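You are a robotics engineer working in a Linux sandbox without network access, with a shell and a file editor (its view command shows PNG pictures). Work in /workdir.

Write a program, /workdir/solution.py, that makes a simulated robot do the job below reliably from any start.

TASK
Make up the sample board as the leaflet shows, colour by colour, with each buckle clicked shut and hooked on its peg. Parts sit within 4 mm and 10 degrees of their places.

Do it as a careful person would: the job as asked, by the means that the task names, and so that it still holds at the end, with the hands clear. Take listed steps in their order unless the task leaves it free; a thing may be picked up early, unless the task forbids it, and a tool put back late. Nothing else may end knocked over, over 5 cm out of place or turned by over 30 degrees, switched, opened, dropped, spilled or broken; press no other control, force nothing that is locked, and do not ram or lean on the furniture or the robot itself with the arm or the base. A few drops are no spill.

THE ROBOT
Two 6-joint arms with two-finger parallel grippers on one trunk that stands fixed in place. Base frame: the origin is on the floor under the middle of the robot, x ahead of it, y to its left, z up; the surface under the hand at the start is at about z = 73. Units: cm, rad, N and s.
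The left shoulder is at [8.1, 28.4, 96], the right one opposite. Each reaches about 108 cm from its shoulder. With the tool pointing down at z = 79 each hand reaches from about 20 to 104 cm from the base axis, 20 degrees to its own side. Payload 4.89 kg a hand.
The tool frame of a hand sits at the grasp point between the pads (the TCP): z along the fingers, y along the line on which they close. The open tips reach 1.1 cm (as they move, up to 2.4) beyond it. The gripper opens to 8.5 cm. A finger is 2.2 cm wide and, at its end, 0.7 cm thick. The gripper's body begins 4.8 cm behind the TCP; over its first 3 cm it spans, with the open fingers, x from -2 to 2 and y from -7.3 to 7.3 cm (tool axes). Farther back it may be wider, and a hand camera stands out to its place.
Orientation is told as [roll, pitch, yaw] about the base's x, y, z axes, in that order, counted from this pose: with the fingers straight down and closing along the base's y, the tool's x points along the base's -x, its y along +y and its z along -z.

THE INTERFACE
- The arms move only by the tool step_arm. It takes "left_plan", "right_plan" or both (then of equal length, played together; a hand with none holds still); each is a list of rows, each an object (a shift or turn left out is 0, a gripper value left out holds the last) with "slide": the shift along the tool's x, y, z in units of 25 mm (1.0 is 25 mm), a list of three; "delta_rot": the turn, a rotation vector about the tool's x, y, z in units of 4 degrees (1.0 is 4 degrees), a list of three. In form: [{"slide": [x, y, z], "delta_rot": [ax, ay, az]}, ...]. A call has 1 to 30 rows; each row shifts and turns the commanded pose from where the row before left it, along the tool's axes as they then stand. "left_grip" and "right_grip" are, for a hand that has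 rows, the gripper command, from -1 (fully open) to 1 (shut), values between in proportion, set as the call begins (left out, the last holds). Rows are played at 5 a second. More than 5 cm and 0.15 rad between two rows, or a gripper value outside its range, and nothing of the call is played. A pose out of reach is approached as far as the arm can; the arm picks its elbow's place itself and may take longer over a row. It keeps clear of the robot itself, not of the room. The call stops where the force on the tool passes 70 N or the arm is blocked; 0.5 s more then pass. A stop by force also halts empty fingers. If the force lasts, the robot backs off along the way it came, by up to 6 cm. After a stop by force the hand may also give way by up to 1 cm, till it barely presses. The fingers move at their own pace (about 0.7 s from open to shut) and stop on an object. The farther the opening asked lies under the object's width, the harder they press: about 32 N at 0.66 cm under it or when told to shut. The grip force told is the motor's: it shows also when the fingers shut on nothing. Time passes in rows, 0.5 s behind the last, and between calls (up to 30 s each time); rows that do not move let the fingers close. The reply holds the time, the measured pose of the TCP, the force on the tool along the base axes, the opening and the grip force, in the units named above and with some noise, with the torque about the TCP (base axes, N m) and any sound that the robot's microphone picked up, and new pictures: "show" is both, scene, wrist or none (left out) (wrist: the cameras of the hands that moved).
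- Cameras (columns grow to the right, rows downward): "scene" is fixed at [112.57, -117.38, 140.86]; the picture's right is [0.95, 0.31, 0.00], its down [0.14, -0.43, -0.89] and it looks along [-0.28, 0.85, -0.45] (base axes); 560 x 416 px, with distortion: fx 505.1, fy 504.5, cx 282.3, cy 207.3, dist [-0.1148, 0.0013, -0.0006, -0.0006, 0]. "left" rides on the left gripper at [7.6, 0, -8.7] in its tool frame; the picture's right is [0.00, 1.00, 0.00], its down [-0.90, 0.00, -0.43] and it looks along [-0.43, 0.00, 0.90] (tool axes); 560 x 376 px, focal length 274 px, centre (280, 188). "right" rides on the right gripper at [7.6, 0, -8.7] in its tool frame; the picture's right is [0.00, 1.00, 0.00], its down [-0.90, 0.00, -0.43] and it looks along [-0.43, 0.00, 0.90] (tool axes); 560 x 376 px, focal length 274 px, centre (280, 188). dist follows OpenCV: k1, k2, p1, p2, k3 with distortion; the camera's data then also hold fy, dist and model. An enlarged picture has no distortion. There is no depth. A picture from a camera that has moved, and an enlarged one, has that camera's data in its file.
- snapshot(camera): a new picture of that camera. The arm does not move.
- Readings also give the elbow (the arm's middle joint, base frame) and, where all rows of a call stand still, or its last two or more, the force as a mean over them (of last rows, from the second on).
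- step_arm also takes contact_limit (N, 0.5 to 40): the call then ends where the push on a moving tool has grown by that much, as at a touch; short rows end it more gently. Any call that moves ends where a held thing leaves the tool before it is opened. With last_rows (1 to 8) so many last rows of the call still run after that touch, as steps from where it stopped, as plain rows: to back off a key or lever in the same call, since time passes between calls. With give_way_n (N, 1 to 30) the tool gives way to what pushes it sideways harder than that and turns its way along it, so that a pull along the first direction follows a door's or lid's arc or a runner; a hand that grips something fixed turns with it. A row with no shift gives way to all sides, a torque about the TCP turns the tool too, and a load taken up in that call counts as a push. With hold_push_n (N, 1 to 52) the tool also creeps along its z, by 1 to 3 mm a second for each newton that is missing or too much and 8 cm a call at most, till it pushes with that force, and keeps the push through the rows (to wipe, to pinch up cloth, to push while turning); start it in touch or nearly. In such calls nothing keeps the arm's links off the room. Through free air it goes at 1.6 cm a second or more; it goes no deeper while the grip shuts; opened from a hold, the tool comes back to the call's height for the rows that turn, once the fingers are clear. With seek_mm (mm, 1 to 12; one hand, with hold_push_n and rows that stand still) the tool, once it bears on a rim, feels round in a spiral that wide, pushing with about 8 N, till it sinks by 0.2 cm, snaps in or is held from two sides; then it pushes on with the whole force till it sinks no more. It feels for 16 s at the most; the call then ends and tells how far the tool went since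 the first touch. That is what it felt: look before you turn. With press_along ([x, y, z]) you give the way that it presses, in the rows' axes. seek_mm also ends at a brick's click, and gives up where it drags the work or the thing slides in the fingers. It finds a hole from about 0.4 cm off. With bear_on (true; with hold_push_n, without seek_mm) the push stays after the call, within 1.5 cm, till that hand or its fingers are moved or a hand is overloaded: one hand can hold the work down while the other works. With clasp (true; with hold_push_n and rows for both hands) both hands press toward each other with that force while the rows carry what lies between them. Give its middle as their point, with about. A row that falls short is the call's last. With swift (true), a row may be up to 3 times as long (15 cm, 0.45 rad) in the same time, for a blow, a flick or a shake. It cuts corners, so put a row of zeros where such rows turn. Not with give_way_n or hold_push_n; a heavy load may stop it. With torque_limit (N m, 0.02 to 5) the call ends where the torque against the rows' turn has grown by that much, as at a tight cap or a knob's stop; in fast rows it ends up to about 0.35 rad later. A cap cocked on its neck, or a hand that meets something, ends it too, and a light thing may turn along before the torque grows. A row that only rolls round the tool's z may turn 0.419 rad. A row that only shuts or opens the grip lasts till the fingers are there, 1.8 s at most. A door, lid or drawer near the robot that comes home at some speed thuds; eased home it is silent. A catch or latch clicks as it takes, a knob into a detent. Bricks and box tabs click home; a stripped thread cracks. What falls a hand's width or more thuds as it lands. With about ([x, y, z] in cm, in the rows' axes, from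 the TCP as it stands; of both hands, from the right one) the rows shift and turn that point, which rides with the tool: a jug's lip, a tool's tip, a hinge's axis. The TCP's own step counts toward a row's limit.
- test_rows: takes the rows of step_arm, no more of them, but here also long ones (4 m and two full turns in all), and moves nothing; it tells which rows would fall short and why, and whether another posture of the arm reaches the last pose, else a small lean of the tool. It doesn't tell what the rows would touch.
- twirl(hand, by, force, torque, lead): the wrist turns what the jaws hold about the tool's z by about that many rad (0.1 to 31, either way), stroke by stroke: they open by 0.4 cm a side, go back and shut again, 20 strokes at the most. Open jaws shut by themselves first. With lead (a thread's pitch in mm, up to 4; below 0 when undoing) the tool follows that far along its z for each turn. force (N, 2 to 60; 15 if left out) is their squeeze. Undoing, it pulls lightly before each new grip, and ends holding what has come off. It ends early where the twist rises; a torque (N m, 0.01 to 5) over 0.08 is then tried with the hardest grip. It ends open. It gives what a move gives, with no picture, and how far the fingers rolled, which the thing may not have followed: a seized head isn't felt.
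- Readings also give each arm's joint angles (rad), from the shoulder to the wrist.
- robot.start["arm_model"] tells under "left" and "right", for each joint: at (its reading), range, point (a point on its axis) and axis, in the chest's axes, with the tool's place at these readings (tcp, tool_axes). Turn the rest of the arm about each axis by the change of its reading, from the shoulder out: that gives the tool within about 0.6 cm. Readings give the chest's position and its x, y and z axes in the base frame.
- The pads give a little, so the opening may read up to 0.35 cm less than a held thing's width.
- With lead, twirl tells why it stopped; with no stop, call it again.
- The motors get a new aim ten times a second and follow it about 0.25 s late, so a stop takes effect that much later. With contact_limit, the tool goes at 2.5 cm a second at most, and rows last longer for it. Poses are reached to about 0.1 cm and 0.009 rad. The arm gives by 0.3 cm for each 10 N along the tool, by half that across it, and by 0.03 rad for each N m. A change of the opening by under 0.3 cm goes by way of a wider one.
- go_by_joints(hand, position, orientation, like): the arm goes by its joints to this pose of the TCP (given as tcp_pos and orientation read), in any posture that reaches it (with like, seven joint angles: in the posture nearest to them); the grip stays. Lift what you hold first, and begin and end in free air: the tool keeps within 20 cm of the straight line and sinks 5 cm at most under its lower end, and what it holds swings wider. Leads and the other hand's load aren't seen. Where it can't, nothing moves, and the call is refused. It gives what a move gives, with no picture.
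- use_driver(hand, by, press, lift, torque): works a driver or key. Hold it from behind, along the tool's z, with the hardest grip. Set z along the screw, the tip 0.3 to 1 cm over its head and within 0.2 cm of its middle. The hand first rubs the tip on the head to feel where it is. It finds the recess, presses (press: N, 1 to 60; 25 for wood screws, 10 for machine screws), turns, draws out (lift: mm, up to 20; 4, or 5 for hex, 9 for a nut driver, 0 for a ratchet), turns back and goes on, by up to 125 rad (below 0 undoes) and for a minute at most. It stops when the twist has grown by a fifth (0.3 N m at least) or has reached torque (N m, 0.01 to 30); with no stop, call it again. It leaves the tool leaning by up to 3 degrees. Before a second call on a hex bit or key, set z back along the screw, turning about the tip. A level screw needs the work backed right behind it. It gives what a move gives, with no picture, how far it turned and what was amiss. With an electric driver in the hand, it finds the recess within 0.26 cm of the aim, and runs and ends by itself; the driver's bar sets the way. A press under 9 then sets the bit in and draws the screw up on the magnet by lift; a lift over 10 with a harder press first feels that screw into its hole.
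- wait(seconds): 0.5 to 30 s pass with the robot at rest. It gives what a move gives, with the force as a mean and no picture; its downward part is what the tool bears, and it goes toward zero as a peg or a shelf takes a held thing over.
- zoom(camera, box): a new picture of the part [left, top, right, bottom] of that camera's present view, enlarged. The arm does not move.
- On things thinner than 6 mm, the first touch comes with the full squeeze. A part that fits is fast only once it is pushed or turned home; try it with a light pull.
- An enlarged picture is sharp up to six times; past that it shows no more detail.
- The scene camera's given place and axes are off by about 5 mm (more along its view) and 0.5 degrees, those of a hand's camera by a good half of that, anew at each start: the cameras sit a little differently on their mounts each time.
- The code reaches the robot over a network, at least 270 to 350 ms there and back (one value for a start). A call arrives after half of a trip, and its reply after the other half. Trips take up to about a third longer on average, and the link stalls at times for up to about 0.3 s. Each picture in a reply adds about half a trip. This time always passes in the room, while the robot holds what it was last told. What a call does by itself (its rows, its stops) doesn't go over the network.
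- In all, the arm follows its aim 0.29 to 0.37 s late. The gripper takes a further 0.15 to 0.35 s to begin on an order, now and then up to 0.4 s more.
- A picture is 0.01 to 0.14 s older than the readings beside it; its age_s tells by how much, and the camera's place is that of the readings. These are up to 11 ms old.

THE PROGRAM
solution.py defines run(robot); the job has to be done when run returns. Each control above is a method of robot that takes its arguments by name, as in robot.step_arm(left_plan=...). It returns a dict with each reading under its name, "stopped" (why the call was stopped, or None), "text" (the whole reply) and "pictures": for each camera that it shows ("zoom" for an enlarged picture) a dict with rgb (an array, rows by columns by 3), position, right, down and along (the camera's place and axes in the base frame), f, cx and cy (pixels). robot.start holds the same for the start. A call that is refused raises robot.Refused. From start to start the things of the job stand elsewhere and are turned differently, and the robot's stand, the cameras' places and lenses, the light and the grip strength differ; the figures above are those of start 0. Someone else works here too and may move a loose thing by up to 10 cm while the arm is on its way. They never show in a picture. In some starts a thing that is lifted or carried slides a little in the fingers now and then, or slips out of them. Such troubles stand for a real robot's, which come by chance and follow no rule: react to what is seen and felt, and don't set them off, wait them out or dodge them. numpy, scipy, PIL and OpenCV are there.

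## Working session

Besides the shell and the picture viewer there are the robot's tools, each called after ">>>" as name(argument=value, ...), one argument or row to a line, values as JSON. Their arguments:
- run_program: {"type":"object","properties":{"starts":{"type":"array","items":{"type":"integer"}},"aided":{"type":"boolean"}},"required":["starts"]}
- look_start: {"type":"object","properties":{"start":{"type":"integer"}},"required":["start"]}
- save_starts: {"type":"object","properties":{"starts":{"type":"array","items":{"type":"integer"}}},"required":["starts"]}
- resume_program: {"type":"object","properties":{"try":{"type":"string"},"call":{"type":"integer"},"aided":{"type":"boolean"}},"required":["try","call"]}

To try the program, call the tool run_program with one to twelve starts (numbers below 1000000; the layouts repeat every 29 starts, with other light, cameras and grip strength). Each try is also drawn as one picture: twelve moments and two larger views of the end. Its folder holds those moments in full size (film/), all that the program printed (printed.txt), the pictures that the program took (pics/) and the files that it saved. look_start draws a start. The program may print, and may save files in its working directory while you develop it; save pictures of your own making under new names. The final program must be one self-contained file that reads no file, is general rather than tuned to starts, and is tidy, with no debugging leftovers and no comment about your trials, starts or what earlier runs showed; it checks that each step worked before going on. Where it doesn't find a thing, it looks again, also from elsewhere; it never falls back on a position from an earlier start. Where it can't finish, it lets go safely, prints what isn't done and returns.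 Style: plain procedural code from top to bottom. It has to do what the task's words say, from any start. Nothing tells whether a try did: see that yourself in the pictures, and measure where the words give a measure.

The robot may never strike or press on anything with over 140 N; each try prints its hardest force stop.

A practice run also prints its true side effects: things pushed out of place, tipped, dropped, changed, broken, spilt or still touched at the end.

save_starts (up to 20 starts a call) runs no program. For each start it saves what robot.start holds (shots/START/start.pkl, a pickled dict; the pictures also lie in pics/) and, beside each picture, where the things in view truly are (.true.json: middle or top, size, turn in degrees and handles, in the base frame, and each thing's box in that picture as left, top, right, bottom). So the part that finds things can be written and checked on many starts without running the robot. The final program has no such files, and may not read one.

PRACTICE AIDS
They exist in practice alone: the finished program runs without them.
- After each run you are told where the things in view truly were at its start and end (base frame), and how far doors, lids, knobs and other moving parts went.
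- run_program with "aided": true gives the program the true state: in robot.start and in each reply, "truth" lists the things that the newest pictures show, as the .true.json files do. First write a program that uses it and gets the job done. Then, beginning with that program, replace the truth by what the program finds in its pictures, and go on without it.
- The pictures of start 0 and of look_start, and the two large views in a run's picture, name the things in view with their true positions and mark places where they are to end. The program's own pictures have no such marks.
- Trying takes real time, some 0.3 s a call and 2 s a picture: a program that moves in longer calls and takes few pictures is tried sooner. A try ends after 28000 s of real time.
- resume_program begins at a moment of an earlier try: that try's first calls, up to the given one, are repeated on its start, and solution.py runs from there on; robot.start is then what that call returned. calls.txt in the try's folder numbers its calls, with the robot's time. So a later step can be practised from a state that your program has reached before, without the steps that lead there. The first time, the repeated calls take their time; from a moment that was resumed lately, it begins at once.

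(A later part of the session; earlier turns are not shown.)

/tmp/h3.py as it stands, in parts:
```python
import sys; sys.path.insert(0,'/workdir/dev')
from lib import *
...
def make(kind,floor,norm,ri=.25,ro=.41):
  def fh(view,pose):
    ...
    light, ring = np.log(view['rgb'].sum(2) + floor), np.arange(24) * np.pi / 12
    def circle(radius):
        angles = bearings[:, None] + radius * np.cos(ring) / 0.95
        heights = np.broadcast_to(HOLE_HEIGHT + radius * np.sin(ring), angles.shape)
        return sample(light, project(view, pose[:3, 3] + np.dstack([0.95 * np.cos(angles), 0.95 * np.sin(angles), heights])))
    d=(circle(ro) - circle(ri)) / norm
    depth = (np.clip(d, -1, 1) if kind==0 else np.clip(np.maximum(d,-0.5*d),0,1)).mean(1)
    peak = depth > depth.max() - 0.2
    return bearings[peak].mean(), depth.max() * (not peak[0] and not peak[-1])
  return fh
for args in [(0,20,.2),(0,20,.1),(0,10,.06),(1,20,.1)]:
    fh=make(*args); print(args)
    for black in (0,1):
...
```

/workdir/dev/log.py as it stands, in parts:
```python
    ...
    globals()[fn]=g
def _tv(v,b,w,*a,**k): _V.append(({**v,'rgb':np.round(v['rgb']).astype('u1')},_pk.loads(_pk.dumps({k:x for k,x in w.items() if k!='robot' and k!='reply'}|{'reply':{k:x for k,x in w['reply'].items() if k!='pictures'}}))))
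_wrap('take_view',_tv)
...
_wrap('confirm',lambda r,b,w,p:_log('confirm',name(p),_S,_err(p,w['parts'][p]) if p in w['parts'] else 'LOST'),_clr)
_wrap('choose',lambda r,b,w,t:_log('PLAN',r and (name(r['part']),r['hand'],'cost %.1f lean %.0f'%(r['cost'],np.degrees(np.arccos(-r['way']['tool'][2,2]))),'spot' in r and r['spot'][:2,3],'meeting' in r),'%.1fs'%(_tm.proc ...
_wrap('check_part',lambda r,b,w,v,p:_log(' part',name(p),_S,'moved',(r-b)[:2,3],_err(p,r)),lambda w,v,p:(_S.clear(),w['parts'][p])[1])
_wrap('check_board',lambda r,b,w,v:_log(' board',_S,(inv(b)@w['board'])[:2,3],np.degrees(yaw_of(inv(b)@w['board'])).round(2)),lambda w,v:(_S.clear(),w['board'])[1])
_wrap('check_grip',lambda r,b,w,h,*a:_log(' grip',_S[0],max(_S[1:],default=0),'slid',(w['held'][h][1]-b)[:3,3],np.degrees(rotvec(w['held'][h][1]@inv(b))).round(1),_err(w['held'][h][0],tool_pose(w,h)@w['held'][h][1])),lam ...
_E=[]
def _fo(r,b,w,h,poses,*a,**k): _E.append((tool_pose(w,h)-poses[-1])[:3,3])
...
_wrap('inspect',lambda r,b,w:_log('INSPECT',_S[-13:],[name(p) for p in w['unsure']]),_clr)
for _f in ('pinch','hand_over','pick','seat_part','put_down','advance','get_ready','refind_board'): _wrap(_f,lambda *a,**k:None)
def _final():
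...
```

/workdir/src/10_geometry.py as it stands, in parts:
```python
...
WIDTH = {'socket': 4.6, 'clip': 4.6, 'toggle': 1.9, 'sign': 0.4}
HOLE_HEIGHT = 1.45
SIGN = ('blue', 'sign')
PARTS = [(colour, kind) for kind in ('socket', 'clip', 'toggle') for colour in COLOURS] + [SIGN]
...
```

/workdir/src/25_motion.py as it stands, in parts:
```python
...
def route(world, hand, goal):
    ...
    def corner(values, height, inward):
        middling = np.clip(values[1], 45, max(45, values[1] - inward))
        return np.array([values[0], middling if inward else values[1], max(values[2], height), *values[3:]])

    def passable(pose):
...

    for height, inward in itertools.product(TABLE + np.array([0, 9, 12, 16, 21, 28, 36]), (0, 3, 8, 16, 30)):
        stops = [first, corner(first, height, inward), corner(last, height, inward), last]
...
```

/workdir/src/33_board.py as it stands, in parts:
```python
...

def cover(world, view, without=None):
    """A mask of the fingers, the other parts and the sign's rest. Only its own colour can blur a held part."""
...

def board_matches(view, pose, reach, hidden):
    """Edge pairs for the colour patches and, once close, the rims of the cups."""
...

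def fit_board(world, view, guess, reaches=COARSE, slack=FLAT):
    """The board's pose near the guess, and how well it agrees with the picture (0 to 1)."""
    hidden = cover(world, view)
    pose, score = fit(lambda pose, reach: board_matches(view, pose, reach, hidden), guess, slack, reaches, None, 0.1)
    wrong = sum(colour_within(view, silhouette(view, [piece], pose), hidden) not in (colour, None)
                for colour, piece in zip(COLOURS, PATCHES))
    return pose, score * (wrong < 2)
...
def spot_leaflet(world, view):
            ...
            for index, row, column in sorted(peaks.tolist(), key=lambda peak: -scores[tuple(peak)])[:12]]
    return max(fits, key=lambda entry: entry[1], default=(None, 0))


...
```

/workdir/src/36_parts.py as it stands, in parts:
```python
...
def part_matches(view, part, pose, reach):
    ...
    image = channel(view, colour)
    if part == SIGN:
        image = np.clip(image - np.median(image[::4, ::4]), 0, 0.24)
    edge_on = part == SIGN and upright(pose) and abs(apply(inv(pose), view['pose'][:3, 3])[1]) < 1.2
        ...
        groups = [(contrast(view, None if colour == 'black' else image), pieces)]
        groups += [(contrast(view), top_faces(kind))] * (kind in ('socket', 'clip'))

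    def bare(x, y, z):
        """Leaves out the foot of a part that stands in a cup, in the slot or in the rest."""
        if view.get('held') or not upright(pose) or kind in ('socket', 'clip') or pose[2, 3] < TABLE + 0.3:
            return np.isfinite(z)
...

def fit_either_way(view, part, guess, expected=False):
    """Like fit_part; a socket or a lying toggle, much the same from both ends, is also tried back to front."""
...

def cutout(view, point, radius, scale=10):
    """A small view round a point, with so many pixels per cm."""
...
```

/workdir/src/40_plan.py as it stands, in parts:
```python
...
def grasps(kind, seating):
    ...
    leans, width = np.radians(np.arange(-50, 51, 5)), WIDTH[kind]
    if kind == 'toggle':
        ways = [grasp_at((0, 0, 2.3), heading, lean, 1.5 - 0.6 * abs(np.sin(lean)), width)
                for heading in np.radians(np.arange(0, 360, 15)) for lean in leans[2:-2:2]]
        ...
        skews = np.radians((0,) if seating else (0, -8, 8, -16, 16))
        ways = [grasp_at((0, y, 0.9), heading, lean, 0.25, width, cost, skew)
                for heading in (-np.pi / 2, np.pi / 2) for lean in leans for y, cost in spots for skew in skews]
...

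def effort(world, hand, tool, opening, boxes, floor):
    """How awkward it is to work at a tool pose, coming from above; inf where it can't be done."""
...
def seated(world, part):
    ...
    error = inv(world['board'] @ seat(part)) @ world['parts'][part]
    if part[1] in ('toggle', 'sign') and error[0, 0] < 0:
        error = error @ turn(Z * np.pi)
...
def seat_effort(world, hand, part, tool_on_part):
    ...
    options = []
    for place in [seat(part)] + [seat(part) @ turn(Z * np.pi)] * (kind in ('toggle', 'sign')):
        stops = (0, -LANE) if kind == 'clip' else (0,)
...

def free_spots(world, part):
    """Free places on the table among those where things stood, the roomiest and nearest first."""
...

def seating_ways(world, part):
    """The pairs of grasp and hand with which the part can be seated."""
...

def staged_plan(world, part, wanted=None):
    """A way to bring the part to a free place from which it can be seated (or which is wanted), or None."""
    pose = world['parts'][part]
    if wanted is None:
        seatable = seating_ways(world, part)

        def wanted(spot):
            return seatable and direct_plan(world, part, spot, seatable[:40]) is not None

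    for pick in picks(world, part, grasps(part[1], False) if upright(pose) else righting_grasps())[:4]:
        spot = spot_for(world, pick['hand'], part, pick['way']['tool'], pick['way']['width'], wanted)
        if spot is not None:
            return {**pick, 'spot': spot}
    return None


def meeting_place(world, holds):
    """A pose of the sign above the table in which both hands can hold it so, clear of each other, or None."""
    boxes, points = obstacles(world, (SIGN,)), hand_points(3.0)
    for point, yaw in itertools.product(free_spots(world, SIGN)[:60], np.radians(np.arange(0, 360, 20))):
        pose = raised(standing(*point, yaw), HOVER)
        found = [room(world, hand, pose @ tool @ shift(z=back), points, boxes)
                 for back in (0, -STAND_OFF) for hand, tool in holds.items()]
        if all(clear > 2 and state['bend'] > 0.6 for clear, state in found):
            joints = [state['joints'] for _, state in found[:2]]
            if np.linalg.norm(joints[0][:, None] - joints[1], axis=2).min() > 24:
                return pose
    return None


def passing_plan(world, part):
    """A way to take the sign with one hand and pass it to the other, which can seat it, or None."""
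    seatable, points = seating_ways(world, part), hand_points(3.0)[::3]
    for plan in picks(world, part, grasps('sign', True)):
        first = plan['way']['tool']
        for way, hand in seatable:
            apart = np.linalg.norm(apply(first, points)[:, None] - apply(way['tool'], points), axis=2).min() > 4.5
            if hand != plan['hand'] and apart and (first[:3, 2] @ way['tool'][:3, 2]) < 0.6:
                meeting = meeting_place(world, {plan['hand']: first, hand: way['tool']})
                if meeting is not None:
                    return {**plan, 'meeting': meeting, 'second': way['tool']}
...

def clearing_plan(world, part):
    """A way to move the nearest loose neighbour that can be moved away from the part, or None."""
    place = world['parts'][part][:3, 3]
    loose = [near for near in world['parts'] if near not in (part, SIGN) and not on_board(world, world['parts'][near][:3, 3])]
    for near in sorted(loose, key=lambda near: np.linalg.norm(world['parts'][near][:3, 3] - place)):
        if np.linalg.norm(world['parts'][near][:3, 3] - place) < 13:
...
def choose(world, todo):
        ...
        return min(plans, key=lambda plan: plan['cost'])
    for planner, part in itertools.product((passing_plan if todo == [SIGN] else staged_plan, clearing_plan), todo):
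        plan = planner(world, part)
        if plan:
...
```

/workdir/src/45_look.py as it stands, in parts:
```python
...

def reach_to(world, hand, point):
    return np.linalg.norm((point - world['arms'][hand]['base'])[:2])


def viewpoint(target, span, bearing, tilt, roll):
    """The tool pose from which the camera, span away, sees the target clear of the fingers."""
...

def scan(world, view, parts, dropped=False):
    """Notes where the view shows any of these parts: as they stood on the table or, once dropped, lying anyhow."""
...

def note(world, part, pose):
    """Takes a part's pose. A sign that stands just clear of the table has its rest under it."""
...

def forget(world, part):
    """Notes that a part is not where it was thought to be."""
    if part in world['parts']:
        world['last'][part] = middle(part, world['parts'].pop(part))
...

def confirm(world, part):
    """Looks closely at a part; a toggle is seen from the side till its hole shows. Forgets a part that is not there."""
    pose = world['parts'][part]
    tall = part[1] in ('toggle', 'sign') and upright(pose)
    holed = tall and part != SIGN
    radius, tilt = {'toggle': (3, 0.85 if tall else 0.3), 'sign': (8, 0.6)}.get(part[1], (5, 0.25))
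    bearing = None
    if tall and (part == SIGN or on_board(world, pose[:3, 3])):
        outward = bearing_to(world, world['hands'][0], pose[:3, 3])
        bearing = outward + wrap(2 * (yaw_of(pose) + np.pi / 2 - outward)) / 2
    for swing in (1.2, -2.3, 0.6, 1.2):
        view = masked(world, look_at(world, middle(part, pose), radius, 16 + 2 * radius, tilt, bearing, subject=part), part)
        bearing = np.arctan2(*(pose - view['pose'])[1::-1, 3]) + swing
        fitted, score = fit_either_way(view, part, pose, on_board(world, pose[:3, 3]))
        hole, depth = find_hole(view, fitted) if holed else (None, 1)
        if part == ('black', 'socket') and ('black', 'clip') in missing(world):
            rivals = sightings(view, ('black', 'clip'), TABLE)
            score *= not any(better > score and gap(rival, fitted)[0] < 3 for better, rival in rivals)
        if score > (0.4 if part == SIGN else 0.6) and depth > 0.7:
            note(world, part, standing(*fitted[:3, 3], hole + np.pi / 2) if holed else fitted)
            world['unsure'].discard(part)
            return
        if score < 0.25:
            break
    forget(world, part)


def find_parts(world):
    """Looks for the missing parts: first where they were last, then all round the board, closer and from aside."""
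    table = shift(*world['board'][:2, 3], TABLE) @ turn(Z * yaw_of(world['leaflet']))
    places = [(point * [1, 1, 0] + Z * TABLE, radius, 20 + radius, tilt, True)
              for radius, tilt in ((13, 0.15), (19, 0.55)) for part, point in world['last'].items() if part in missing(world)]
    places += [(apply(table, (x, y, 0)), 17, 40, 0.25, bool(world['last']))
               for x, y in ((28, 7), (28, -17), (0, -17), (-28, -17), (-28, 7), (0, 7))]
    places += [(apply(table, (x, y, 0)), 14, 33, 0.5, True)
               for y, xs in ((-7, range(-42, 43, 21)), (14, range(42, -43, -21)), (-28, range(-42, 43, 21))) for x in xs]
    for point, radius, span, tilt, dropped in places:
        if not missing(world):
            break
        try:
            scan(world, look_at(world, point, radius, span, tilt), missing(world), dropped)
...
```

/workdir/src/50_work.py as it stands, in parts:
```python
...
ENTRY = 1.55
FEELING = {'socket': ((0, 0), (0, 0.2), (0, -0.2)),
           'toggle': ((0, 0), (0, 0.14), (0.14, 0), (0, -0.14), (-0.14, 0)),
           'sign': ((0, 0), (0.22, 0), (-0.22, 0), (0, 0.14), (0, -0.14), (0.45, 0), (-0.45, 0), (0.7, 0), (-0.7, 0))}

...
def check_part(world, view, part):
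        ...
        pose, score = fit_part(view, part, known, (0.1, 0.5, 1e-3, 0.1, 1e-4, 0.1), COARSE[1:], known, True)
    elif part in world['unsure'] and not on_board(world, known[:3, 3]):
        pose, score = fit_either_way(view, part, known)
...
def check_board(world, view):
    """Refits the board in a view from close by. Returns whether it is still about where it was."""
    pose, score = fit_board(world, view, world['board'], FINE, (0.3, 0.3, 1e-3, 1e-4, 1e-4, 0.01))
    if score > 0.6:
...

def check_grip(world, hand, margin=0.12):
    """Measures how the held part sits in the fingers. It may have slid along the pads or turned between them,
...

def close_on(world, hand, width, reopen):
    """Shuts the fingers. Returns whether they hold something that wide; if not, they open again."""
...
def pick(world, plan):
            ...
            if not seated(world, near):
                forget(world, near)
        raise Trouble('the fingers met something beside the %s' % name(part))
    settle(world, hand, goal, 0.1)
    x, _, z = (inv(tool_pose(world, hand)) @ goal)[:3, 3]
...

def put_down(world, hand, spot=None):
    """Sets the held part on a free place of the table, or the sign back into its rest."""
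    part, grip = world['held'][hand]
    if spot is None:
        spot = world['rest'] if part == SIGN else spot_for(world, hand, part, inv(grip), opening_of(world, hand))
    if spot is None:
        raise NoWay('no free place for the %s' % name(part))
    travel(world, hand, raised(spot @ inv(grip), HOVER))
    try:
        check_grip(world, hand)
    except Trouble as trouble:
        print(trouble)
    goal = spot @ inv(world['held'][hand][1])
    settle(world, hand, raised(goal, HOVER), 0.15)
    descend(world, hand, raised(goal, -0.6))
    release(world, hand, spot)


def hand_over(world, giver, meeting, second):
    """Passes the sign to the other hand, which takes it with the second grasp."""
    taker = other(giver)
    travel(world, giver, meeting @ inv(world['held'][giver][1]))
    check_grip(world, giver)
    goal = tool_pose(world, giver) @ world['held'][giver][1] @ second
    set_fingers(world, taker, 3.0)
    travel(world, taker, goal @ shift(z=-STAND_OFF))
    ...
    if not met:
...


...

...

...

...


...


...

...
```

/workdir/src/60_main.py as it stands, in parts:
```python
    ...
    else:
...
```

```bash
cd /workdir; python3 - <<'E'
s=open('/tmp/h3.py').read(); s=s[:s.index('for args in')]
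s+='''
for args in [(0,20,.2),(1,20,.2),(1,20,.3),(1,20,.2,.27,.39)]:
    fh=make(*args); print(args)
    for black in (0,1):
      for ob in (0,1):
        X_=[x for x in R if (x[2][0]=='black')==black and x[8]==ob]
        E=np.array([(np.degrees(abs(x[7])),abs(np.degrees(wrap(2*(b-x[6]-np.pi/2))/2)),d) for x in X_ for b,d in [fh(x[3],x[4])]])
        f=E[E[:,0]<40]; bad=E[E[:,1]>12]
        print('  black' if black else '  col',ob,len(f),'depth',np.percentile(f[:,2],[0,5,20,50]).round(2),'err',np.percentile(E[E[:,2]>.55,1],[50,90,97,100]).round(1),'bad',np.sort(bad[:,2])[-3:].round(2))
fh=make(0,20,.2)
L=sorted([(abs(np.degrees(wrap(2*(b-x[6]-np.pi/2))/2)),i) for i,x in enumerate(R) for b,d in [fh(x[3],x[4])] if d>.55])[::-1][:8]
ims=[]
for e,i in L:
    x=R[i]; print(round(e),x[:3],np.degrees(x[7]).round()); ims.append(crop(x[3],[(SHAPES['toggle'],x[4])],middle(x[2],x[4]),2.2,280))
save(tile(ims,4))
'''
open('/tmp/h3.py','w').write(s)
E
OMP_NUM_THREADS=1 python3 /tmp/h3.py
```

```text
(0, 20, 0.2)
  col 0 37 depth [0.67 0.79 0.83 0.97] err [0.6 4.3 5.5 6. ] bad [0. 0. 0.]
  col 1 116 depth [0.48 0.59 0.62 0.66] err [ 0.4  4.5  5.4 15.8] bad [0.   0.   0.88]
  black 0 12 depth [0.82 0.84 0.86 0.96] err [0.5 2.2 4.6 6.1] bad [0. 0.]
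  black 1 34 depth [0.78 0.82 0.88 0.91] err [1.6 7.2 8.6 8.9] bad [0. 0. 0.]
(1, 20, 0.2)
  col 0 37 depth [0.77 0.81 0.86 0.97] err [0.6 2.5 4.8 7.5] bad [0. 0. 0.]
  col 1 116 depth [0.   0.75 0.78 0.8 ] err [ 0.4  3.6  5.6 15.3] bad [0.   0.   0.88]
  black 0 12 depth [0.86 0.88 0.91 0.96] err [0.6 4.  5.2 6. ] bad [0. 0.]
  black 1 34 depth [0.82 0.84 0.89 0.91] err [1.2 6.1 7.6 8.4] bad [0. 0. 0.]
(1, 20, 0.3)
  col 0 37 depth [0.71 0.76 0.82 0.91] err [0.4 1.9 3.7 9.5] bad [0. 0. 0.]
  col 1 116 depth [0.   0.7  0.72 0.74] err [ 0.4  3.2  5.6 15.3] bad [0.   0.   0.83]
  black 0 12 depth [0.82 0.84 0.88 0.92] err [0.5 1.5 3.1 4.5] bad [0. 0.]
  black 1 34 depth [0.74 0.79 0.83 0.87] err [1.1 6.1 7.  7.9] bad [0. 0. 0.]
(1, 20, 0.2, 0.27, 0.39)
  col 0 37 depth [0.77 0.8  0.84 0.93] err [0.4 1.9 3.7 9. ] bad [0. 0. 0.]
  col 1 116 depth [0.   0.72 0.74 0.76] err [ 0.5  3.3  5.9 15.3] bad [0.   0.   0.84]
  black 0 12 depth [0.81 0.85 0.89 0.92] err [0.6 1.8 3.2 4.5] bad [0. 0.]
  black 1 34 depth [0.75 0.82 0.85 0.89] err [0.8 5.3 6.6 7.9] bad [0. 0. 0.]
16 ('016_start3', 81, ('green', 'toggle')) -2.0
9 ('018_start28', 77, ('black', 'toggle')) 23.0
9 ('018_start28', 82, ('black', 'toggle')) 23.0
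8 ('018_start28', 79, ('black', 'toggle')) -5.0
7 ('018_start28', 84, ('black', 'toggle')) -5.0
7 ('018_start28', 74, ('black', 'toggle')) -4.0
6 ('015_start3', 11, ('black', 'toggle')) -7.0
6 ('018_start17', 98, ('red', 'toggle')) 49.0
```

View /tmp/a.png

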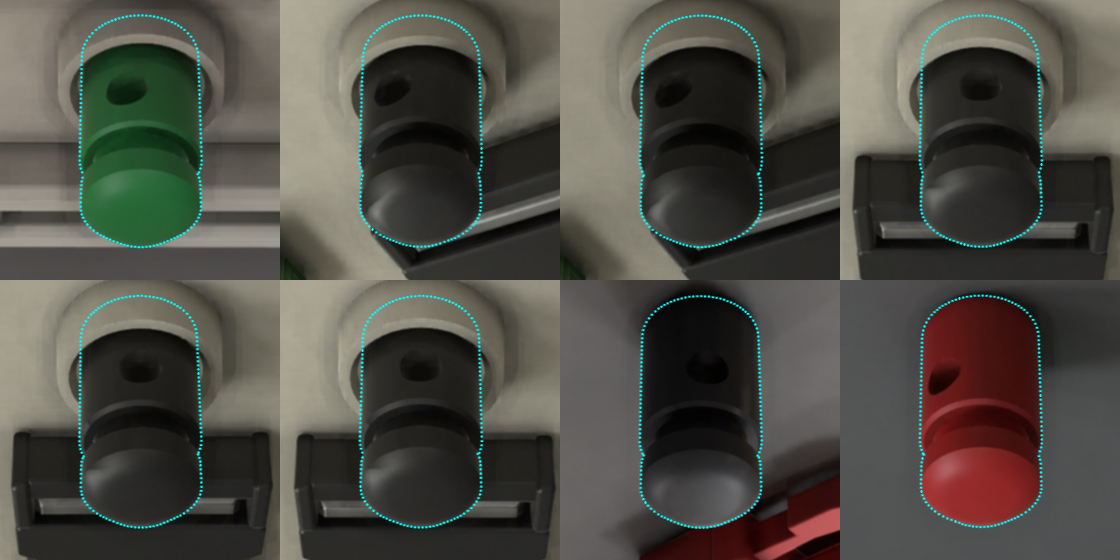

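```bash
cd /workdir; rm -rf /tmp/src_018; cp -r src /tmp/src_018; python3 - <<'E'
import sys; sys.path.insert(0,'/workdir/dev')
from ed import *
sub('10','''HOLE_HEIGHT = 1.45
''','''TALL = {'toggle': 3.4, 'sign': 6.0}
HOLE_HEIGHT = 1.45
''')
sub('25','''        middling = np.clip(values[1], 45, max(45, values[1] - inward))
        return np.array([values[0], middling if inward else values[1], max(values[2], height), *values[3:]])
''','''        radius = max(values[1] - inward, min(values[1], 36))
        return np.array([values[0], radius, max(values[2], height), *values[3:]])
''','(0, 3, 8, 16, 30)):','(0, 3, 8, 16, 30, 50)):')
between('33','def cover(','def board_matches','''def cover(world, view, subject=None):
    """A mask of the fingers, the other parts and the sign's rest; but not of what lies behind a tall subject."""
    mask, eye = np.zeros_like(view['hidden']), view['pose'][:3, 3]
    held = {held[0]: tool_pose(world, hand) @ held[1] for hand, held in world['held'].items() if held}
    poses = {**world['parts'], **held}
    depths = {part: np.linalg.norm(middle(part, pose) - eye) for part, pose in poses.items()}
    limit = depths[subject] if subject in poses and subject[1] in TALL and upright(poses[subject]) else np.inf
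    for part, pose in poses.items():
        if part != subject and depths[part] < limit:
            mask |= silhouette(view, SHAPES[part[1]], pose)
    if 'rest' in world and subject != SIGN:
        mask |= silhouette(view, [REST], world['rest'])
    return view['hidden'] | grown(mask, view['f'] * 0.006 + 2)


''')
sub('33','''def fit_board(world, view, guess, reaches=COARSE, slack=FLAT):''','''def fit_board(world, view, guess, reaches=COARSE, slack=FLAT, least_seen=0.1):''',
'''    pose, score = fit(lambda pose, reach: board_matches(view, pose, reach, hidden), guess, slack, reaches, None, 0.1)
''','''    pose, score = fit(lambda pose, reach: board_matches(view, pose, reach, hidden),
                      guess, slack, reaches, None, least_seen)
''')
sub('36',"if view.get('held') or not upright(pose) or kind in ('socket', 'clip') or pose[2, 3] < TABLE + 0.3:","if kind not in TALL or not upright(pose) or pose[2, 3] < TABLE + 0.3:",
"(kind in ('socket', 'clip'))\n","(kind not in TALL)\n")
between('36','def fit_either_way','def cutout','''def end_for_end(kind, pose):
    """The pose of a lying toggle or sign with its top where its foot was."""
    return pose @ shift(z=TALL[kind]) @ turn(Y * np.pi)


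def both_ways(part, pose):
    """The pose, and back to front where the part looks much the same so."""
    if part[1] == 'socket':
        return [pose] + [pose @ turn(Z * np.pi) @ shift(y=y) for y in (0, 1.1)]
    return [pose] + [end_for_end('toggle', pose)] * int(part[1] == 'toggle' and not upright(pose))


def best_of(fits):
    return max(fits, key=lambda entry: entry[1], default=(None, 0))


def fit_either_way(view, part, guess, expected=False):
    return best_of(fit_part(view, part, start, FLAT, COARSE[1:], None, expected) for start in both_ways(part, guess))


def fit_askew(views, part, guess):
    """Fits a part to views from several sides. It may lie higher than guessed, or tilted,
    which is believed where it fits clearly better."""
    def matcher(pose, reach):
        return [pairs for view in views for pairs in part_matches(view, part, pose, reach)]

    toward, fits = views[0]['pose'][:3, 3] - middle(part, guess), []
    slack = (1, 1, 1, 0.2, 0.2, 1e-4 if part[1] == 'toggle' else 0.2)
    for start in both_ways(part, guess):
        fits.append(fit(matcher, start, FLAT, COARSE[1:], None, 0.28))
        for height in (-0.8, 0, 0.8, 1.6, 2.4):
            lifted = shift(*toward * height / toward[2]) @ start
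            pose, score = fit(matcher, lifted, slack, COARSE, lifted @ shift(*middle(part, np.eye(4))), 0.28)
            if apply(pose, np.vstack(SHAPES[part[1]]))[:, 2].min() > TABLE - 0.3:
                fits.append((pose, score - 0.06))
    pose, score = best_of(fits)
    colours = [colour_within(view, silhouette(view, SHAPES[part[1]], pose), view['hidden']) for view in views]
    return pose, score * (part[0] in colours)


def right_way_up(view, pose):
    """The pose of a lying sign, turned so that its longer line of text is the upper one."""
    ends = np.array(list(itertools.product(np.r_[-5:-3.9:0.1, 4:5.1:0.1], [0.2], np.arange(3.4, 5.2, 0.1))))
    return max((pose, end_for_end('sign', pose)),
               key=lambda way: sample(channel(view, 'white'), project(view, apply(way, ends))).std())


''')
sub('33','''    return max(fits, key=lambda entry: entry[1], default=(None, 0))
''','''    return best_of(fits)
''')
sub('36','''def best_of(fits):
    return max(fits, key=lambda entry: entry[1], default=(None, 0))


''','')
open('/workdir/src/30_vision.py','a').write('''

def best_of(fits):
    return max(fits, key=lambda entry: entry[1], default=(None, 0))
''')
between('36',"    def circle(radius):",None,'''    def circle(radius):
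        angles = bearings[:, None] + radius * np.cos(ring) / 0.95
        heights = np.broadcast_to(HOLE_HEIGHT + radius * np.sin(ring), angles.shape)
        rim = pose[:3, 3] + np.dstack([0.95 * np.cos(angles), 0.95 * np.sin(angles), heights])
        return sample(light, project(view, rim))

    darker = (circle(0.41) - circle(0.25)) / 0.3
    depth = np.clip(np.maximum(darker, -darker / 2), 0, 1).mean(1)
    peak = (depth > depth.max() - 0.15) & (abs(bearings - bearings[depth.argmax()]) < 0.25)
    return bearings[peak].mean(), depth.max() * (not peak[0] and not peak[-1])
''')
E
python3 - <<'E'
s=open('/tmp/h3.py').read(); s=s[:s.index("fh=make(0,20,.2)")].replace("for args in [(0,20,.2),(1,20,.2),(1,20,.3),(1,20,.2,.27,.39)]:\n    fh=make(*args)","for args in [0]:\n    fh=find_hole").replace('[-3:]','[-5:]')
open('/tmp/h4.py','w').write(s)
E
OMP_NUM_THREADS=1 python3 /tmp/h4.py
```

```text
0
  col 0 37 depth [0.71 0.76 0.82 0.91] err [0.5 1.8 3.8 9. ] bad [0. 0. 0. 0. 0.]
  col 1 116 depth [0.59 0.7  0.72 0.74] err [ 0.4  3.8  5.6 15.3] bad [0.   0.   0.   0.83]
  black 0 12 depth [0.82 0.84 0.88 0.92] err [0.6 1.1 2.2 3. ] bad [0. 0.]
  black 1 34 depth [0.74 0.79 0.83 0.87] err [1.2 6.4 7.1 7.4] bad [0. 0. 0. 0. 0.]
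```

```bash
cd /workdir; python3 - <<'E'
import sys; sys.path.insert(0,'/workdir/dev')
from ed import *
between('40','''        ways = [grasp_at((0, y, 0.9), heading, lean, 0.25, width, cost, skew)''','def effort(','''        lows = (0.25,) if seating else (0.25, 0.7)
        ways = [grasp_at((0, y, 0.9), heading, lean, low, width, cost + low - 0.25, skew)
                for heading in (-np.pi / 2, np.pi / 2) for y, cost in spots
                for lean, skew, low in itertools.product(leans, skews, lows)]
        if not seating:
            length, spots = {'socket': (5.0, (0, -1.4, 1.4)), 'clip': (6.0, (0,))}[kind]
            ways += [grasp_at((x, 0, 0.9), heading, lean, low, length, 0.05 + low + abs(x) / 5, skew)
                     for heading in (0, np.pi) for x in spots
                     for lean, skew, low in itertools.product(leans, skews, lows)]
    return sorted(ways, key=lambda way: way['cost'])


@functools.lru_cache(None)
def fallen_grasps(kind):
    """Ways to hold a lying toggle or sign. Best for a toggle are those with which the hand can stand it up."""
    leans = np.radians(np.arange(-45, 46, 15))
    if kind == 'sign':
        ways = [grasp_at((x, -3, 0.3), heading, lean, 0.12, 6.0, abs(abs(x) - 3) / 4 + abs(lean))
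                for heading in (0, np.pi) for lean in leans for x in (3, -3, 4.5, -4.5, 0)]
    else:
        ways = [grasp_at((0, -1.5, 0.95), side * np.pi / 2, side * np.radians(lean), 0.22, 1.9)
                for side, steep in ((-1, (25, 30, 35, 40)), (1, (50, 55, 60, 65))) for lean in steep]
        ways += [grasp_at((0, y, 0.95), heading, lean, 0.4, 1.9, 5, skew) for heading in (-np.pi / 2, np.pi / 2)
                 for lean in leans for y in (-1.5, -0.3, -2.9) for skew in (0, -0.3, 0.3)]
        ways += [grasp_at((0, -1.7, 0.95), heading, lean, 0.55, 3.4, 5) for heading in (0, np.pi) for lean in leans]
    return [{**way, **{key: inv(tipped(kind)) @ way[key] for key in ('tool', 'approach')}} for way in ways]


''')
sub('40',"    if kind == 'toggle':\n        ways = [grasp_at((0, 0, 2.3)","    if kind == 'toggle':\n        ways = [grasp_at((0, 0, 2.3)",
"if part[1] in ('toggle', 'sign') and error[0, 0] < 0:","if part[1] in TALL and error[0, 0] < 0:",
"* (kind in ('toggle', 'sign')):","* (kind in TALL):")
between('40','def free_spots','def seating_ways','''def table_points(world, spacing):
    """A grid of points on the table, among the places where things stood."""
    known = np.array(world['ground'])
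    (left, near), (right, far) = known.min(0), known.max(0)
    grid = np.mgrid[left:right:spacing, near:far:spacing].reshape(2, -1).T
    return [np.array([x, y, TABLE]) for x, y in grid[Delaunay(known).find_simplex(grid) >= 0]]


def reach_to(world, hand, point):
    return np.linalg.norm((point - world['arms'][hand]['base'])[:2])


def free_spots(world, hand, part):
    """Free places on the table, the roomiest and handiest first."""
    boxes = np.array(obstacles(world, (part,)))
    spots = [(distance((point + 0.6 * Z)[None], boxes, 8), point) for point in table_points(world, 2)]
    spots.sort(key=lambda spot: abs(reach_to(world, hand, spot[1]) - 70) / 12 - spot[0])
    return [point for clear, point in spots if clear > 4.5]


def spot_for(world, hand, part, tool_on_part, width, wanted=lambda spot: True):
    """A free pose on the table, upright if that can be, in which a part held so can be put down
    and which is wanted; or None."""
    boxes, points = np.array(obstacles(world, (part,))), np.vstack(SHAPES[part[1]])
    attitudes = [np.eye(4)] + ([tipped(part[1])] if part[1] in TALL else [])
    for attitude, point in itertools.product(attitudes, free_spots(world, hand, part)[:80]):
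        poses = [standing(*point, yaw) @ attitude for yaw in np.radians(np.arange(0, 360, 20))]
        costs = [effort(world, hand, pose @ tool_on_part, width + 1.5, boxes, TABLE) for pose in poses]
        for index in np.argsort(costs):
            if costs[index] < 1.5 and distance(apply(poses[index], points), boxes) > 1.5 and wanted(poses[index]):
                return poses[index]
    return None


def picks(world, part, pose):
    """The ways in which a hand can take the part up from the pose, the easiest first."""
    plans = []
    fallen = part[1] in TALL and not upright(pose)
    for way, hand in itertools.product(fallen_grasps(part[1]) if fallen else grasps(part[1], False), world['hands']):
        if posture(world['arms'][hand], pose @ way['approach']):
            cost, opening = pick_effort(world, hand, part, pose, way)
            if cost < np.inf:
                plans.append({'cost': cost + way['cost'], 'part': part, 'hand': hand, 'way': way, 'opening': opening})
    return sorted(plans, key=lambda plan: plan['cost'])


''')
between('40','def staged_plan','def clearing_plan','''def staged_plan(world, part, wanted=None):
    """A way to bring the part to a free place from which it can be seated or stood up (or which is wanted), or None."""
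    seatable = [] if wanted else seating_ways(world, part)

    def handier(spot):
        if upright(spot):
            return seatable and direct_plan(world, part, spot, seatable[:40]) is not None
        return any(plan['cost'] < 2 for plan in picks(world, part, spot))

    for pick in picks(world, part, world['parts'][part])[:4]:
        spot = spot_for(world, pick['hand'], part, pick['way']['tool'], pick['way']['width'], wanted or handier)
        if spot is not None:
            return {**pick, 'spot': spot}
    return None


def meeting_place(world, holds):
    """A pose of the sign above the table in which both hands can hold it so, clear of each other, or None."""
    boxes, points = np.array(obstacles(world, (SIGN,))), hand_points(8.0)
    spots = sorted(table_points(world, 6), key=lambda point: max(reach_to(world, hand, point) for hand in HANDS))
    tilt = np.arctan2(*-sum(tool[1:3, 2] for tool in holds.values()))
    for height, point, yaw in itertools.product((9, 16), spots[:12], np.radians(np.arange(0, 360, 20))):
        pose = standing(*point + Z * height, yaw) @ turn(X * tilt)
        found = [room(world, hand, pose @ tool @ shift(z=back), points, boxes)
                 for back in (0, -STAND_OFF) for hand, tool in holds.items()]
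        if all(clear > 2 and state['bend'] > 0.6 for clear, state in found):
            joints = [state['joints'] for _, state in found[:2]]
            if np.linalg.norm(joints[0][:, None] - joints[1], axis=2).min() > 24:
                return pose
    return None


def passing(world, giver, first):
    """For a sign held with the first grasp: where the hands can meet, and the other hand's grasp,
    which can seat the sign if any can; or None."""
    taker, points = other(giver), np.vstack([hand_points(3.0), hand_points(8.0)])[::5]
    ways = [way for way, hand in seating_ways(world, SIGN) if hand == taker] or grasps('sign', True)
    apart = (way['tool'] for way in ways if first[:3, 2] @ way['tool'][:3, 2] < 0.6
             and np.linalg.norm(apply(first, points)[:, None] - apply(way['tool'], points), axis=2).min() > 4.5)
    for second in itertools.islice(apart, 8):
        meeting = meeting_place(world, {giver: first, taker: second})
        if meeting is not None:
            return meeting, second
    return None


def passing_plan(world, part):
    """A way to take the sign such that the other hand can take it over, or None."""
    plans = picks(world, part, world['parts'][part])
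    return next((plan for plan in plans[:6] + plans[6::6] if passing(world, plan['hand'], plan['way']['tool'])), None)


''')
sub('40','''    for planner, part in itertools.product((passing_plan if todo == [SIGN] else staged_plan, clearing_plan), todo):
''','''    for planner, part in itertools.product([passing_plan] * (todo == [SIGN]) + [staged_plan, clearing_plan], todo):
''',"""    loose = [near for near in world['parts'] if near not in (part, SIGN) and not on_board(world, world['parts'][near][:3, 3])]
""","""    loose = [near for near, pose in world['parts'].items()
             if near not in (part, SIGN) and not on_board(world, pose[:3, 3])]
""")
sub('45','''def reach_to(world, hand, point):
    return np.linalg.norm((point - world['arms'][hand]['base'])[:2])


''','')
between('45','def scan(','def note(','''def scan(world, view, parts):
    """Notes where the view shows any of these parts: standing on the table or, once astray, lying anyhow."""
    free, found = masked(world, view), []
    for part in parts:
        astray = part in world['astray']
        board = silhouette(view, PATCHES if astray else [SLAB] + FITTINGS, world['board'])
        seen = {**free, 'hidden': free['hidden'] | grown(board, 3 if astray else 1)}
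        levels = (TABLE, TABLE + BOARD_HEIGHT) if astray else (TABLE + 0.5 * (part == SIGN),)
        for level, fallen in itertools.product(levels, [False] + [True] * (astray and part[1] in TALL)):
            found += [(score + 0.15 * (part == SIGN or astray and part[0] != 'black'), part, pose)
                      for score, pose in sightings(seen, part, level, fallen)
                      if on_board(world, middle(part, pose) * [1, 1, 0] + Z * (TABLE + 2)) == (level > TABLE + 1)]
        homes = [world['board'] @ seat(part)] + ([world['rest']] if part == SIGN and 'rest' in world else [])
        for home in homes * astray:
            pose, score = fit_part(masked(world, view, part), part, home, expected=True)
            found.append((score + 0.2 * (score > 0.45), part, pose))
    for score, part, pose in sorted(found, key=lambda entry: -entry[0]):
        others = [box(known, np.vstack(SHAPES[near[1]])) for near, known in world['parts'].items()]
        vacant = part in world['astray'] or distance(middle(part, pose)[None], others) > 0.6
        if score > 0.55 and part not in world['parts'] and vacant:
            note(world, part, pose)
            world['unsure'].add(part)


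''')
between('45','def confirm(',None,'''def confirm(world, part):
    """Looks closely at a part: a standing toggle from the side till its hole shows, any other part that may be
    astray from two sides. Forgets a part that is not there."""
    pose, views = world['parts'][part], []
    tall = part[1] in TALL and upright(pose)
    holed = tall and part != SIGN
    twice = part in world['astray'] and not holed
    radius = {'toggle': 3, 'sign': 8}.get(part[1], 5)
    tilt = 0.85 if holed else 0.6 if tall or twice else 0.25
    outward = bearing_to(world, world['hands'][0], pose[:3, 3])
    bearing = outward - 0.6 if twice else None
    if tall and (part == SIGN or on_board(world, pose[:3, 3])):
        bearing = outward + wrap(2 * (yaw_of(pose) + np.pi / 2 - outward)) / 2 - 0.5 * twice
    for swing in (1.2, -2.3, 0.6, 1.2):
        view = look_at(world, middle(part, pose), radius, 16 + 2 * radius, tilt, bearing, subject=part)
        views.append(masked(world, view, part))
        bearing = np.arctan2(*(pose - view['pose'])[1::-1, 3]) + swing
        fitted, score = fit_either_way(views[-1], part, pose, on_board(world, pose[:3, 3]))
        if twice and len(views) == 1:
            continue
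        if twice:
            fitted, score = fit_askew(views[-2:], part, pose)
        hole, depth = find_hole(view, fitted) if holed else (None, 1)
        if part == ('black', 'socket') and ('black', 'clip') in missing(world):
            rivals = sightings(views[-1], ('black', 'clip'), TABLE)
            score *= not any(better > score and gap(rival, fitted)[0] < 3 for better, rival in rivals)
        if score > (0.4 if part == SIGN else 0.5 if twice else 0.6) and depth > 0.6:
            if holed:
                fitted = standing(*fitted[:3, 3], hole + np.pi / 2)
            note(world, part, right_way_up(view, fitted) if part == SIGN and not upright(fitted) else fitted)
            world['unsure'].discard(part)
            return
        if score < 0.25:
            break
    forget(world, part)


def search_from(world, places):
    """Looks at the places in turn till no part is missing. What may be mistaken is looked at closely at once."""
    for place in places:
        if not missing(world):
            return
        try:
            sought = missing(world)
            scan(world, look_at(world, *place), sought)
            for part in sought:
                if part in world['parts'] and (part[0] == 'black' or part in world['astray']):
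                    confirm(world, part)
        except NoWay:
            continue


def find_parts(world):
    """Looks for the missing parts: first where they were last, then all round the board, then closer and from aside."""
    table = shift(*world['board'][:2, 3], TABLE) @ turn(Z * yaw_of(world['leaflet']))
    lasts = [point * [1, 1, 0] + Z * TABLE for part, point in world['last'].items() if part in missing(world)]
    search_from(world, [(point, radius, 20 + radius, tilt) for radius, tilt in ((13, 0.15), (19, 0.55))
                        for point in lasts])
    search_from(world, [(apply(table, (x, y, 0)), 17, 40, 0.25)
                        for x, y in ((28, 7), (28, -17), (0, -17), (-28, -17), (-28, 7), (0, 7))])
    world['astray'].update(missing(world))
    search_from(world, [(apply(table, (x * side, y, 0)), 14, 33, 0.5)
                        for y, side in ((-7, 1), (14, -1), (-28, 1)) for x in range(-42, 43, 21)])
''')
sub('50',"    if part == SIGN:\n        pose, score = fit_part(view","    if part == SIGN and upright(known):\n        pose, score = fit_part(view",
"    elif part in world['unsure'] and not on_board(world, known[:3, 3]):","    elif part in world['unsure'] and part not in world['astray']:",
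"FINE, (0.3, 0.3, 1e-3, 1e-4, 1e-4, 0.01))","FINE, (0.3, 0.3, 1e-3, 1e-4, 1e-4, 0.01), 0)",
"FEELING = {'socket': ((0, 0), (0, 0.2), (0, -0.2)),","FEELING = {'socket': ((0, 0), (0, 0.25), (0, -0.25), (0, 0.55), (0, -0.55)),",
"(0, -0.14), (-0.14, 0)),\n","(0, -0.14), (-0.14, 0)),\n",
'''                forget(world, near)
''','''                forget(world, near)
                world['astray'].add(near)
''','''    forget(world, part)
    if not close_on''','''    forget(world, part)
    world['astray'].add(part)
    if not close_on''',
"if height < (0.5 if part == SIGN else 0.35):","if height < 0.35:")
between('50','def check_grip','def close_on','''def hover(world, hand, tool):
    """Brings the hand above a tool pose given in the board's frame, and checks where the board is."""
    travel(world, hand, raised(world['board'] @ tool, HOVER))
    if not check_board(world, take_view(world, hand)):
        refind_board(world, [hand])
        travel(world, hand, raised(world['board'] @ tool, HOVER))
    settle(world, hand, raised(world['board'] @ tool, HOVER), 0.2)


''')
between('50','def put_down','def lower_in','''def put_down(world, hand, spot=None):
    """Sets the held part on a free place of the table."""
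    part, grip = world['held'][hand]
    if spot is None:
        spot = spot_for(world, hand, part, inv(grip), opening_of(world, hand))
    if spot is None:
        raise NoWay('no free place for the %s' % name(part))
    goal = spot @ inv(grip)
    travel(world, hand, raised(goal, HOVER))
    settle(world, hand, raised(goal, HOVER), 0.15)
    descend(world, hand, raised(goal, -0.6))
    release(world, hand, spot)


def hand_over(world, giver):
    """Passes the sign to the other hand, and returns that hand."""
    taker, grip = other(giver), world['held'][giver][1]
    plan = passing(world, giver, inv(grip))
    if plan is None:
        raise NoWay('the hands cannot meet to pass the sign')
    meeting, second = plan
    travel(world, giver, meeting @ inv(grip))
    goal = tool_pose(world, giver) @ grip @ second
    set_fingers(world, taker, 3.0)
    travel(world, taker, goal @ shift(z=-STAND_OFF))
    met = slide(world, taker, goal, 0.5, touch=3.5)
    if not met:
        settle(world, taker, goal, 0.07)
    grip = inv(tool_pose(world, taker)) @ goal @ inv(second)
    if met or not close_on(world, taker, WIDTH['sign'], 3.0):
        slide(world, taker, goal @ shift(z=-STAND_OFF), 1.0)
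        raise Trouble('the %s hand did not get hold of the sign' % taker)
    set_fingers(world, giver, opening_of(world, giver) + 2)
    world['held'] = {giver: None, taker: (SIGN, grip)}
    slide(world, giver, tool_pose(world, giver) @ shift(z=-STAND_OFF), 1.0)
    return taker


''')
between('50','def push_in','def pinch(','''def push_in(world, hand):
    """Sets the held clip down before its socket and pushes it in, no farther than the loose board bears well.
    A clip that catches is let lie flat and gripped anew. Returns whether it went in."""
    (colour, _), grip = world['held'][hand]

    def home(ahead, height):
        return world['parts'][colour, 'socket'] @ shift(0, ahead - SHUT, height) @ inv(grip)

    def enter(height):
        settle(world, hand, home(-LANE, height), 0.08)
        caught = slide(world, hand, home(-0.7, height), 0.3, touch=2.5)
        slide(world, hand, home(-LANE if caught else 0.25, height), 0.15, touch=10)
        return not caught

    def grip_anew():
        set_fingers(world, hand, WIDTH['clip'] + 0.9)
        descend(world, hand, home(-LANE, 0))
        return set_fingers(world, hand, 0) > WIDTH['clip'] - 0.55

    height, snaps = lower_in(world, hand, home(-LANE, 0)), world['snaps']
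    inside = height < 0.3 and enter(height + 0.1) or height < 0.9 and grip_anew() and enter(0.1)
    if world['snaps'] > snaps:
        world['shut'].add(colour)
    return inside


def fit_in(world, hand, place):
    """Brings the held part from above its place into it, feeling round a little where it bears on a rim.
    Returns whether it went in."""
    part, grip = world['held'][hand]
    for offset in FEELING[part[1]]:
        height = lower_in(world, hand, shift(*place[:3, :2] @ offset) @ place @ inv(grip))
        if height < 0.35:
            return True
        if height > ENTRY + 0.5:
            break
        rise(world, hand, max(0.3, ENTRY - height))
    return False


def check_seat(world, hand, part):
    """Measures a part that has just been let go in its place; a toggle or the sign from the side."""
    if part[1] not in TALL:
        view = take_view(world, hand)
        if check_board(world, view):
            check_part(world, view, part)
            return
        refind_board(world)
    confirm(world, part)


def seat_part(world, hand):
    """Brings the held part to its place on the board, seats it, lets go and checks it."""
    for _ in range(2):
        part, grip = world['held'][hand]
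        if part == SIGN and seat_effort(world, hand, part, inv(grip))[0] == np.inf:
            hand = hand_over(world, hand)
    part, grip = world['held'][hand]
    cost, place = seat_effort(world, hand, part, inv(grip))
    if cost == np.inf:
        raise Trouble('the %s cannot be seated as it is held' % name(part))
    hover(world, hand, place @ shift(y=-LANE * (part[1] == 'clip')) @ inv(grip))
    if not (push_in(world, hand) if part[1] == 'clip' else fit_in(world, hand, world['board'] @ place)):
        rise(world, hand)
        if part[1] == 'clip':
            world['unsure'].add((part[0], 'socket'))
        raise Trouble('the %s does not go into its place' % name(part))
    release(world, hand, world['board'] @ place)
    check_seat(world, hand, part)


''')
sub('50','''    travel(world, hand, raised(world['board'] @ tool, HOVER))
    if not check_board(world, take_view(world, hand)):
        refind_board(world)
        raise Trouble('the board has moved')
''','''    hover(world, hand, tool)
''')
sub('60','''    for hand in world['hands']:
        calibrate_camera(world, hand)
''','''    calibrate_camera(world, world['hands'][0])
    world['hands'][1:] = [hand for hand in world['hands'][1:] if attempt(world, calibrate_camera, hand)]
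''','''        try:
            put_down(world, hand)
        except NoWay:
            (seat_part if world['tries'][world['held'][hand][0]] < TRIES else let_go)(world, hand)
''','''        try:
            put_down(world, hand)
        except NoWay:
            (seat_part if world['tries'][world['held'][hand][0]] < TRIES else let_go)(world, hand)
''',"if part[1] in ('toggle', 'sign') or on_board(world, world['parts'][part][:3, 3]):","if part[1] in TALL or on_board(world, world['parts'][part][:3, 3]):",
'''    elif 'meeting' in plan:
        hand_over(world, plan['hand'], plan['meeting'], plan['second'])
        seat_part(world, other(plan['hand']))
''','',"                world['slipped'].add(held[0])\n","","'slipped': set()","'astray': set()",
'''    if seated(world, SIGN):
        confirm(world, SIGN)
''','')
sub('dev/log.py','''_wrap('check_grip',lambda r,b,w,h,*a:_log(' grip',_S[0],max(_S[1:],default=0),'slid',(w['held'][h][1]-b)[:3,3],np.degrees(rotvec(w['held'][h][1]@inv(b))).round(1),_err(w['held'][h][0],tool_pose(w,h)@w['held'][h][1])),lambda w,h,*a:(_S.clear(),w['held'][h][1])[1])
''','''_wrap('hover',lambda r,b,w,h,*a:w['held'][h] and _log(' grip',_err(w['held'][h][0],b(w,h))),lambda w,h,*a:lambda w,h:_V[-1][0]['tool']@w['held'][h][1])
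_wrap('fit_askew',lambda r,*a,**k:_S.append('A%.2f'%r[1]))
''',"_wrap('hand_over'" if 0 else "for _f in ('pinch','hand_over',","_wrap('hand_over',lambda r,b,w,h:_log('HANDOVER to',r,tool_pose(w,r)[:3,3]))\nfor _f in ('pinch',",",'meeting' in r)",")",
"def _tv(v,b,w,*a,**k): _V.append(({**v,","def _tv(v,b,w,*a,**k): _V.append(({**v,'truth':{k:t for k,t in _T.items() if t['_v']==len(_V)+1},")
E
python3 dev/build.py; python3 dev/names.py; cat dev/fake.py | head -70
```

```text
undefined set() unused set() long [551, 707, 710, 794, 886]
import sys; sys.path.insert(0,'/workdir/dev')
from lib import *
import lib
class Fake:
    class Refused(Exception): pass
    def __init__(s,n):
        s.start=dict(start(n)); s.state={k:v for k,v in s.start.items() if not isinstance(v,dict)}
        s.start['truth']=list(truth(n).values()); s.calls=0; s.rows=0
        s.state['stopped']=None; s.state['text']=''
    def pose(s,h):
        return shift(*s.state[h+'_tcp_pos'])@turn(Rotation.from_euler('xyz',s.state[h+'_orientation']).as_rotvec())@DOWN
    def step_arm(s,**k):
        s.calls+=1
        for h in HANDS:
            if h+'_plan' in k:
                T=s.pose(h); assert 1<=len(k[h+'_plan'])<=30
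                for r in k[h+'_plan']:
                    s.rows+=1
                    d=np.array(r.get('slide',(0,0,0)))*2.5; a=np.array(r.get('delta_rot',(0,0,0)))*np.radians(4)
                    assert np.linalg.norm(d)<=5 and np.linalg.norm(a)<=.15,(d,a)
                    T=T@shift(*d)@turn(a)
                s.state[h+'_tcp_pos']=T[:3,3].tolist(); s.state[h+'_orientation']=Rotation.from_matrix((T@DOWN)[:3,:3]).as_euler('xyz').tolist()
                if h+'_grip' in k: s.state[h+'_gripper_width']=4.27*(1-k[h+'_grip'])
        return dict(s.state)
    def pic(s,h):
        C=s.pose(h)@CAMERA
        return dict(rgb=np.zeros((376,560,3),'u1'),right=C[:3,0],down=C[:3,1],along=C[:3,2],position=C[:3,3],f=273.5,cx=280,cy=188)
    def snapshot(s,camera): return dict(s.state,pictures={camera:s.pic(camera)})
    def zoom(s,camera,box): return dict(s.state,pictures={'zoom':s.pic(camera)})
    def wait(s,seconds): return dict(s.state)
```

```bash
cd /workdir; cat dev/plantest.py
```

```text
import sys; sys.path.insert(0,'/workdir/dev')
from lib import *
import os
LEAF=pickle.load(open('/workdir/dev/leaf.pkl','rb')) if os.path.exists('/workdir/dev/leaf.pkl') else {}
def true_world(s):
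    T=truth(s); d=start(s); b=T['sample board']
    w={'arms':{h:read_arm(d['arm_model'][h],np.array(d['chest position'])) for h in HANDS},'held':{h:None for h in HANDS},'seated':set(),'unsure':set(),'shut':set(),'active':'right'}
    w['board']=standing(*b['centre'][:2],TABLE+BOARD_HEIGHT,np.radians(b['yaw']))
    w['parts']={p:true_pose(T,p) for p in NAMES}; w['rest']=w['parts'][SIGN]
    ty=0 if b['centre'][1]>30 else -np.pi/2 if s==19 else -np.pi/4
    F=standing(*b['centre'][:2],73,ty)
    back=max([15]+[apply(inv(F),p[:3,3])[1]+4 for p in w['parts'].values() if abs(apply(inv(F),p[:3,3])[0])<22])
    w['leaflet']=LEAF.get(s,F@shift(0,back))
    w['hands']=[h for h in HANDS if np.linalg.norm((w['board'][:3,3]-w['arms'][h]['base'])[:2])<105]
    w['ground']=[p[:2,3] for p in w['parts'].values()]
    return w
def tag(p): return p['part'][0][0].replace('b','k')+p['hand'][0].upper()+'%d'%round(np.degrees(np.arccos(-p['way']['tool'][2,2])))+('/%.1f'%p['cost'] if p['cost']>1.5 else '')
if __name__=='__main__':
  for s in ([int(a) for a in sys.argv[1:]] or range(29)):
    w=true_world(s); out=[]; t=time.time()
    for kind in ('socket','clip','toggle','sign'):
        for n in range(10):
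            todo=[p for p in NAMES if p[1]==kind and p not in w['seated']]
            if not todo: break
            p=choose(w,todo)
            if not p: out.append('FAIL%s'%todo); break
            w['active']=p['hand']
            if p.get("spot") is None: out.append(tag(p)+(" PASS %s"%p["meeting"][:3,3] if "meeting" in p else "")); w['parts'][p['part']]=w['board']@seat(p['part']); w['seated'].add(p['part'])
            else: out.append('[%s%s w%.0f]'%(tag(p),p['part'][1][0] if p['part'][1]!=kind else '',p['way']['width']*10)); w['parts'][p['part']]=p['spot']
        out.append('|')
    print('%2d'%s,*out,'%.0fs'%(time.time()-t),flush=True)
```

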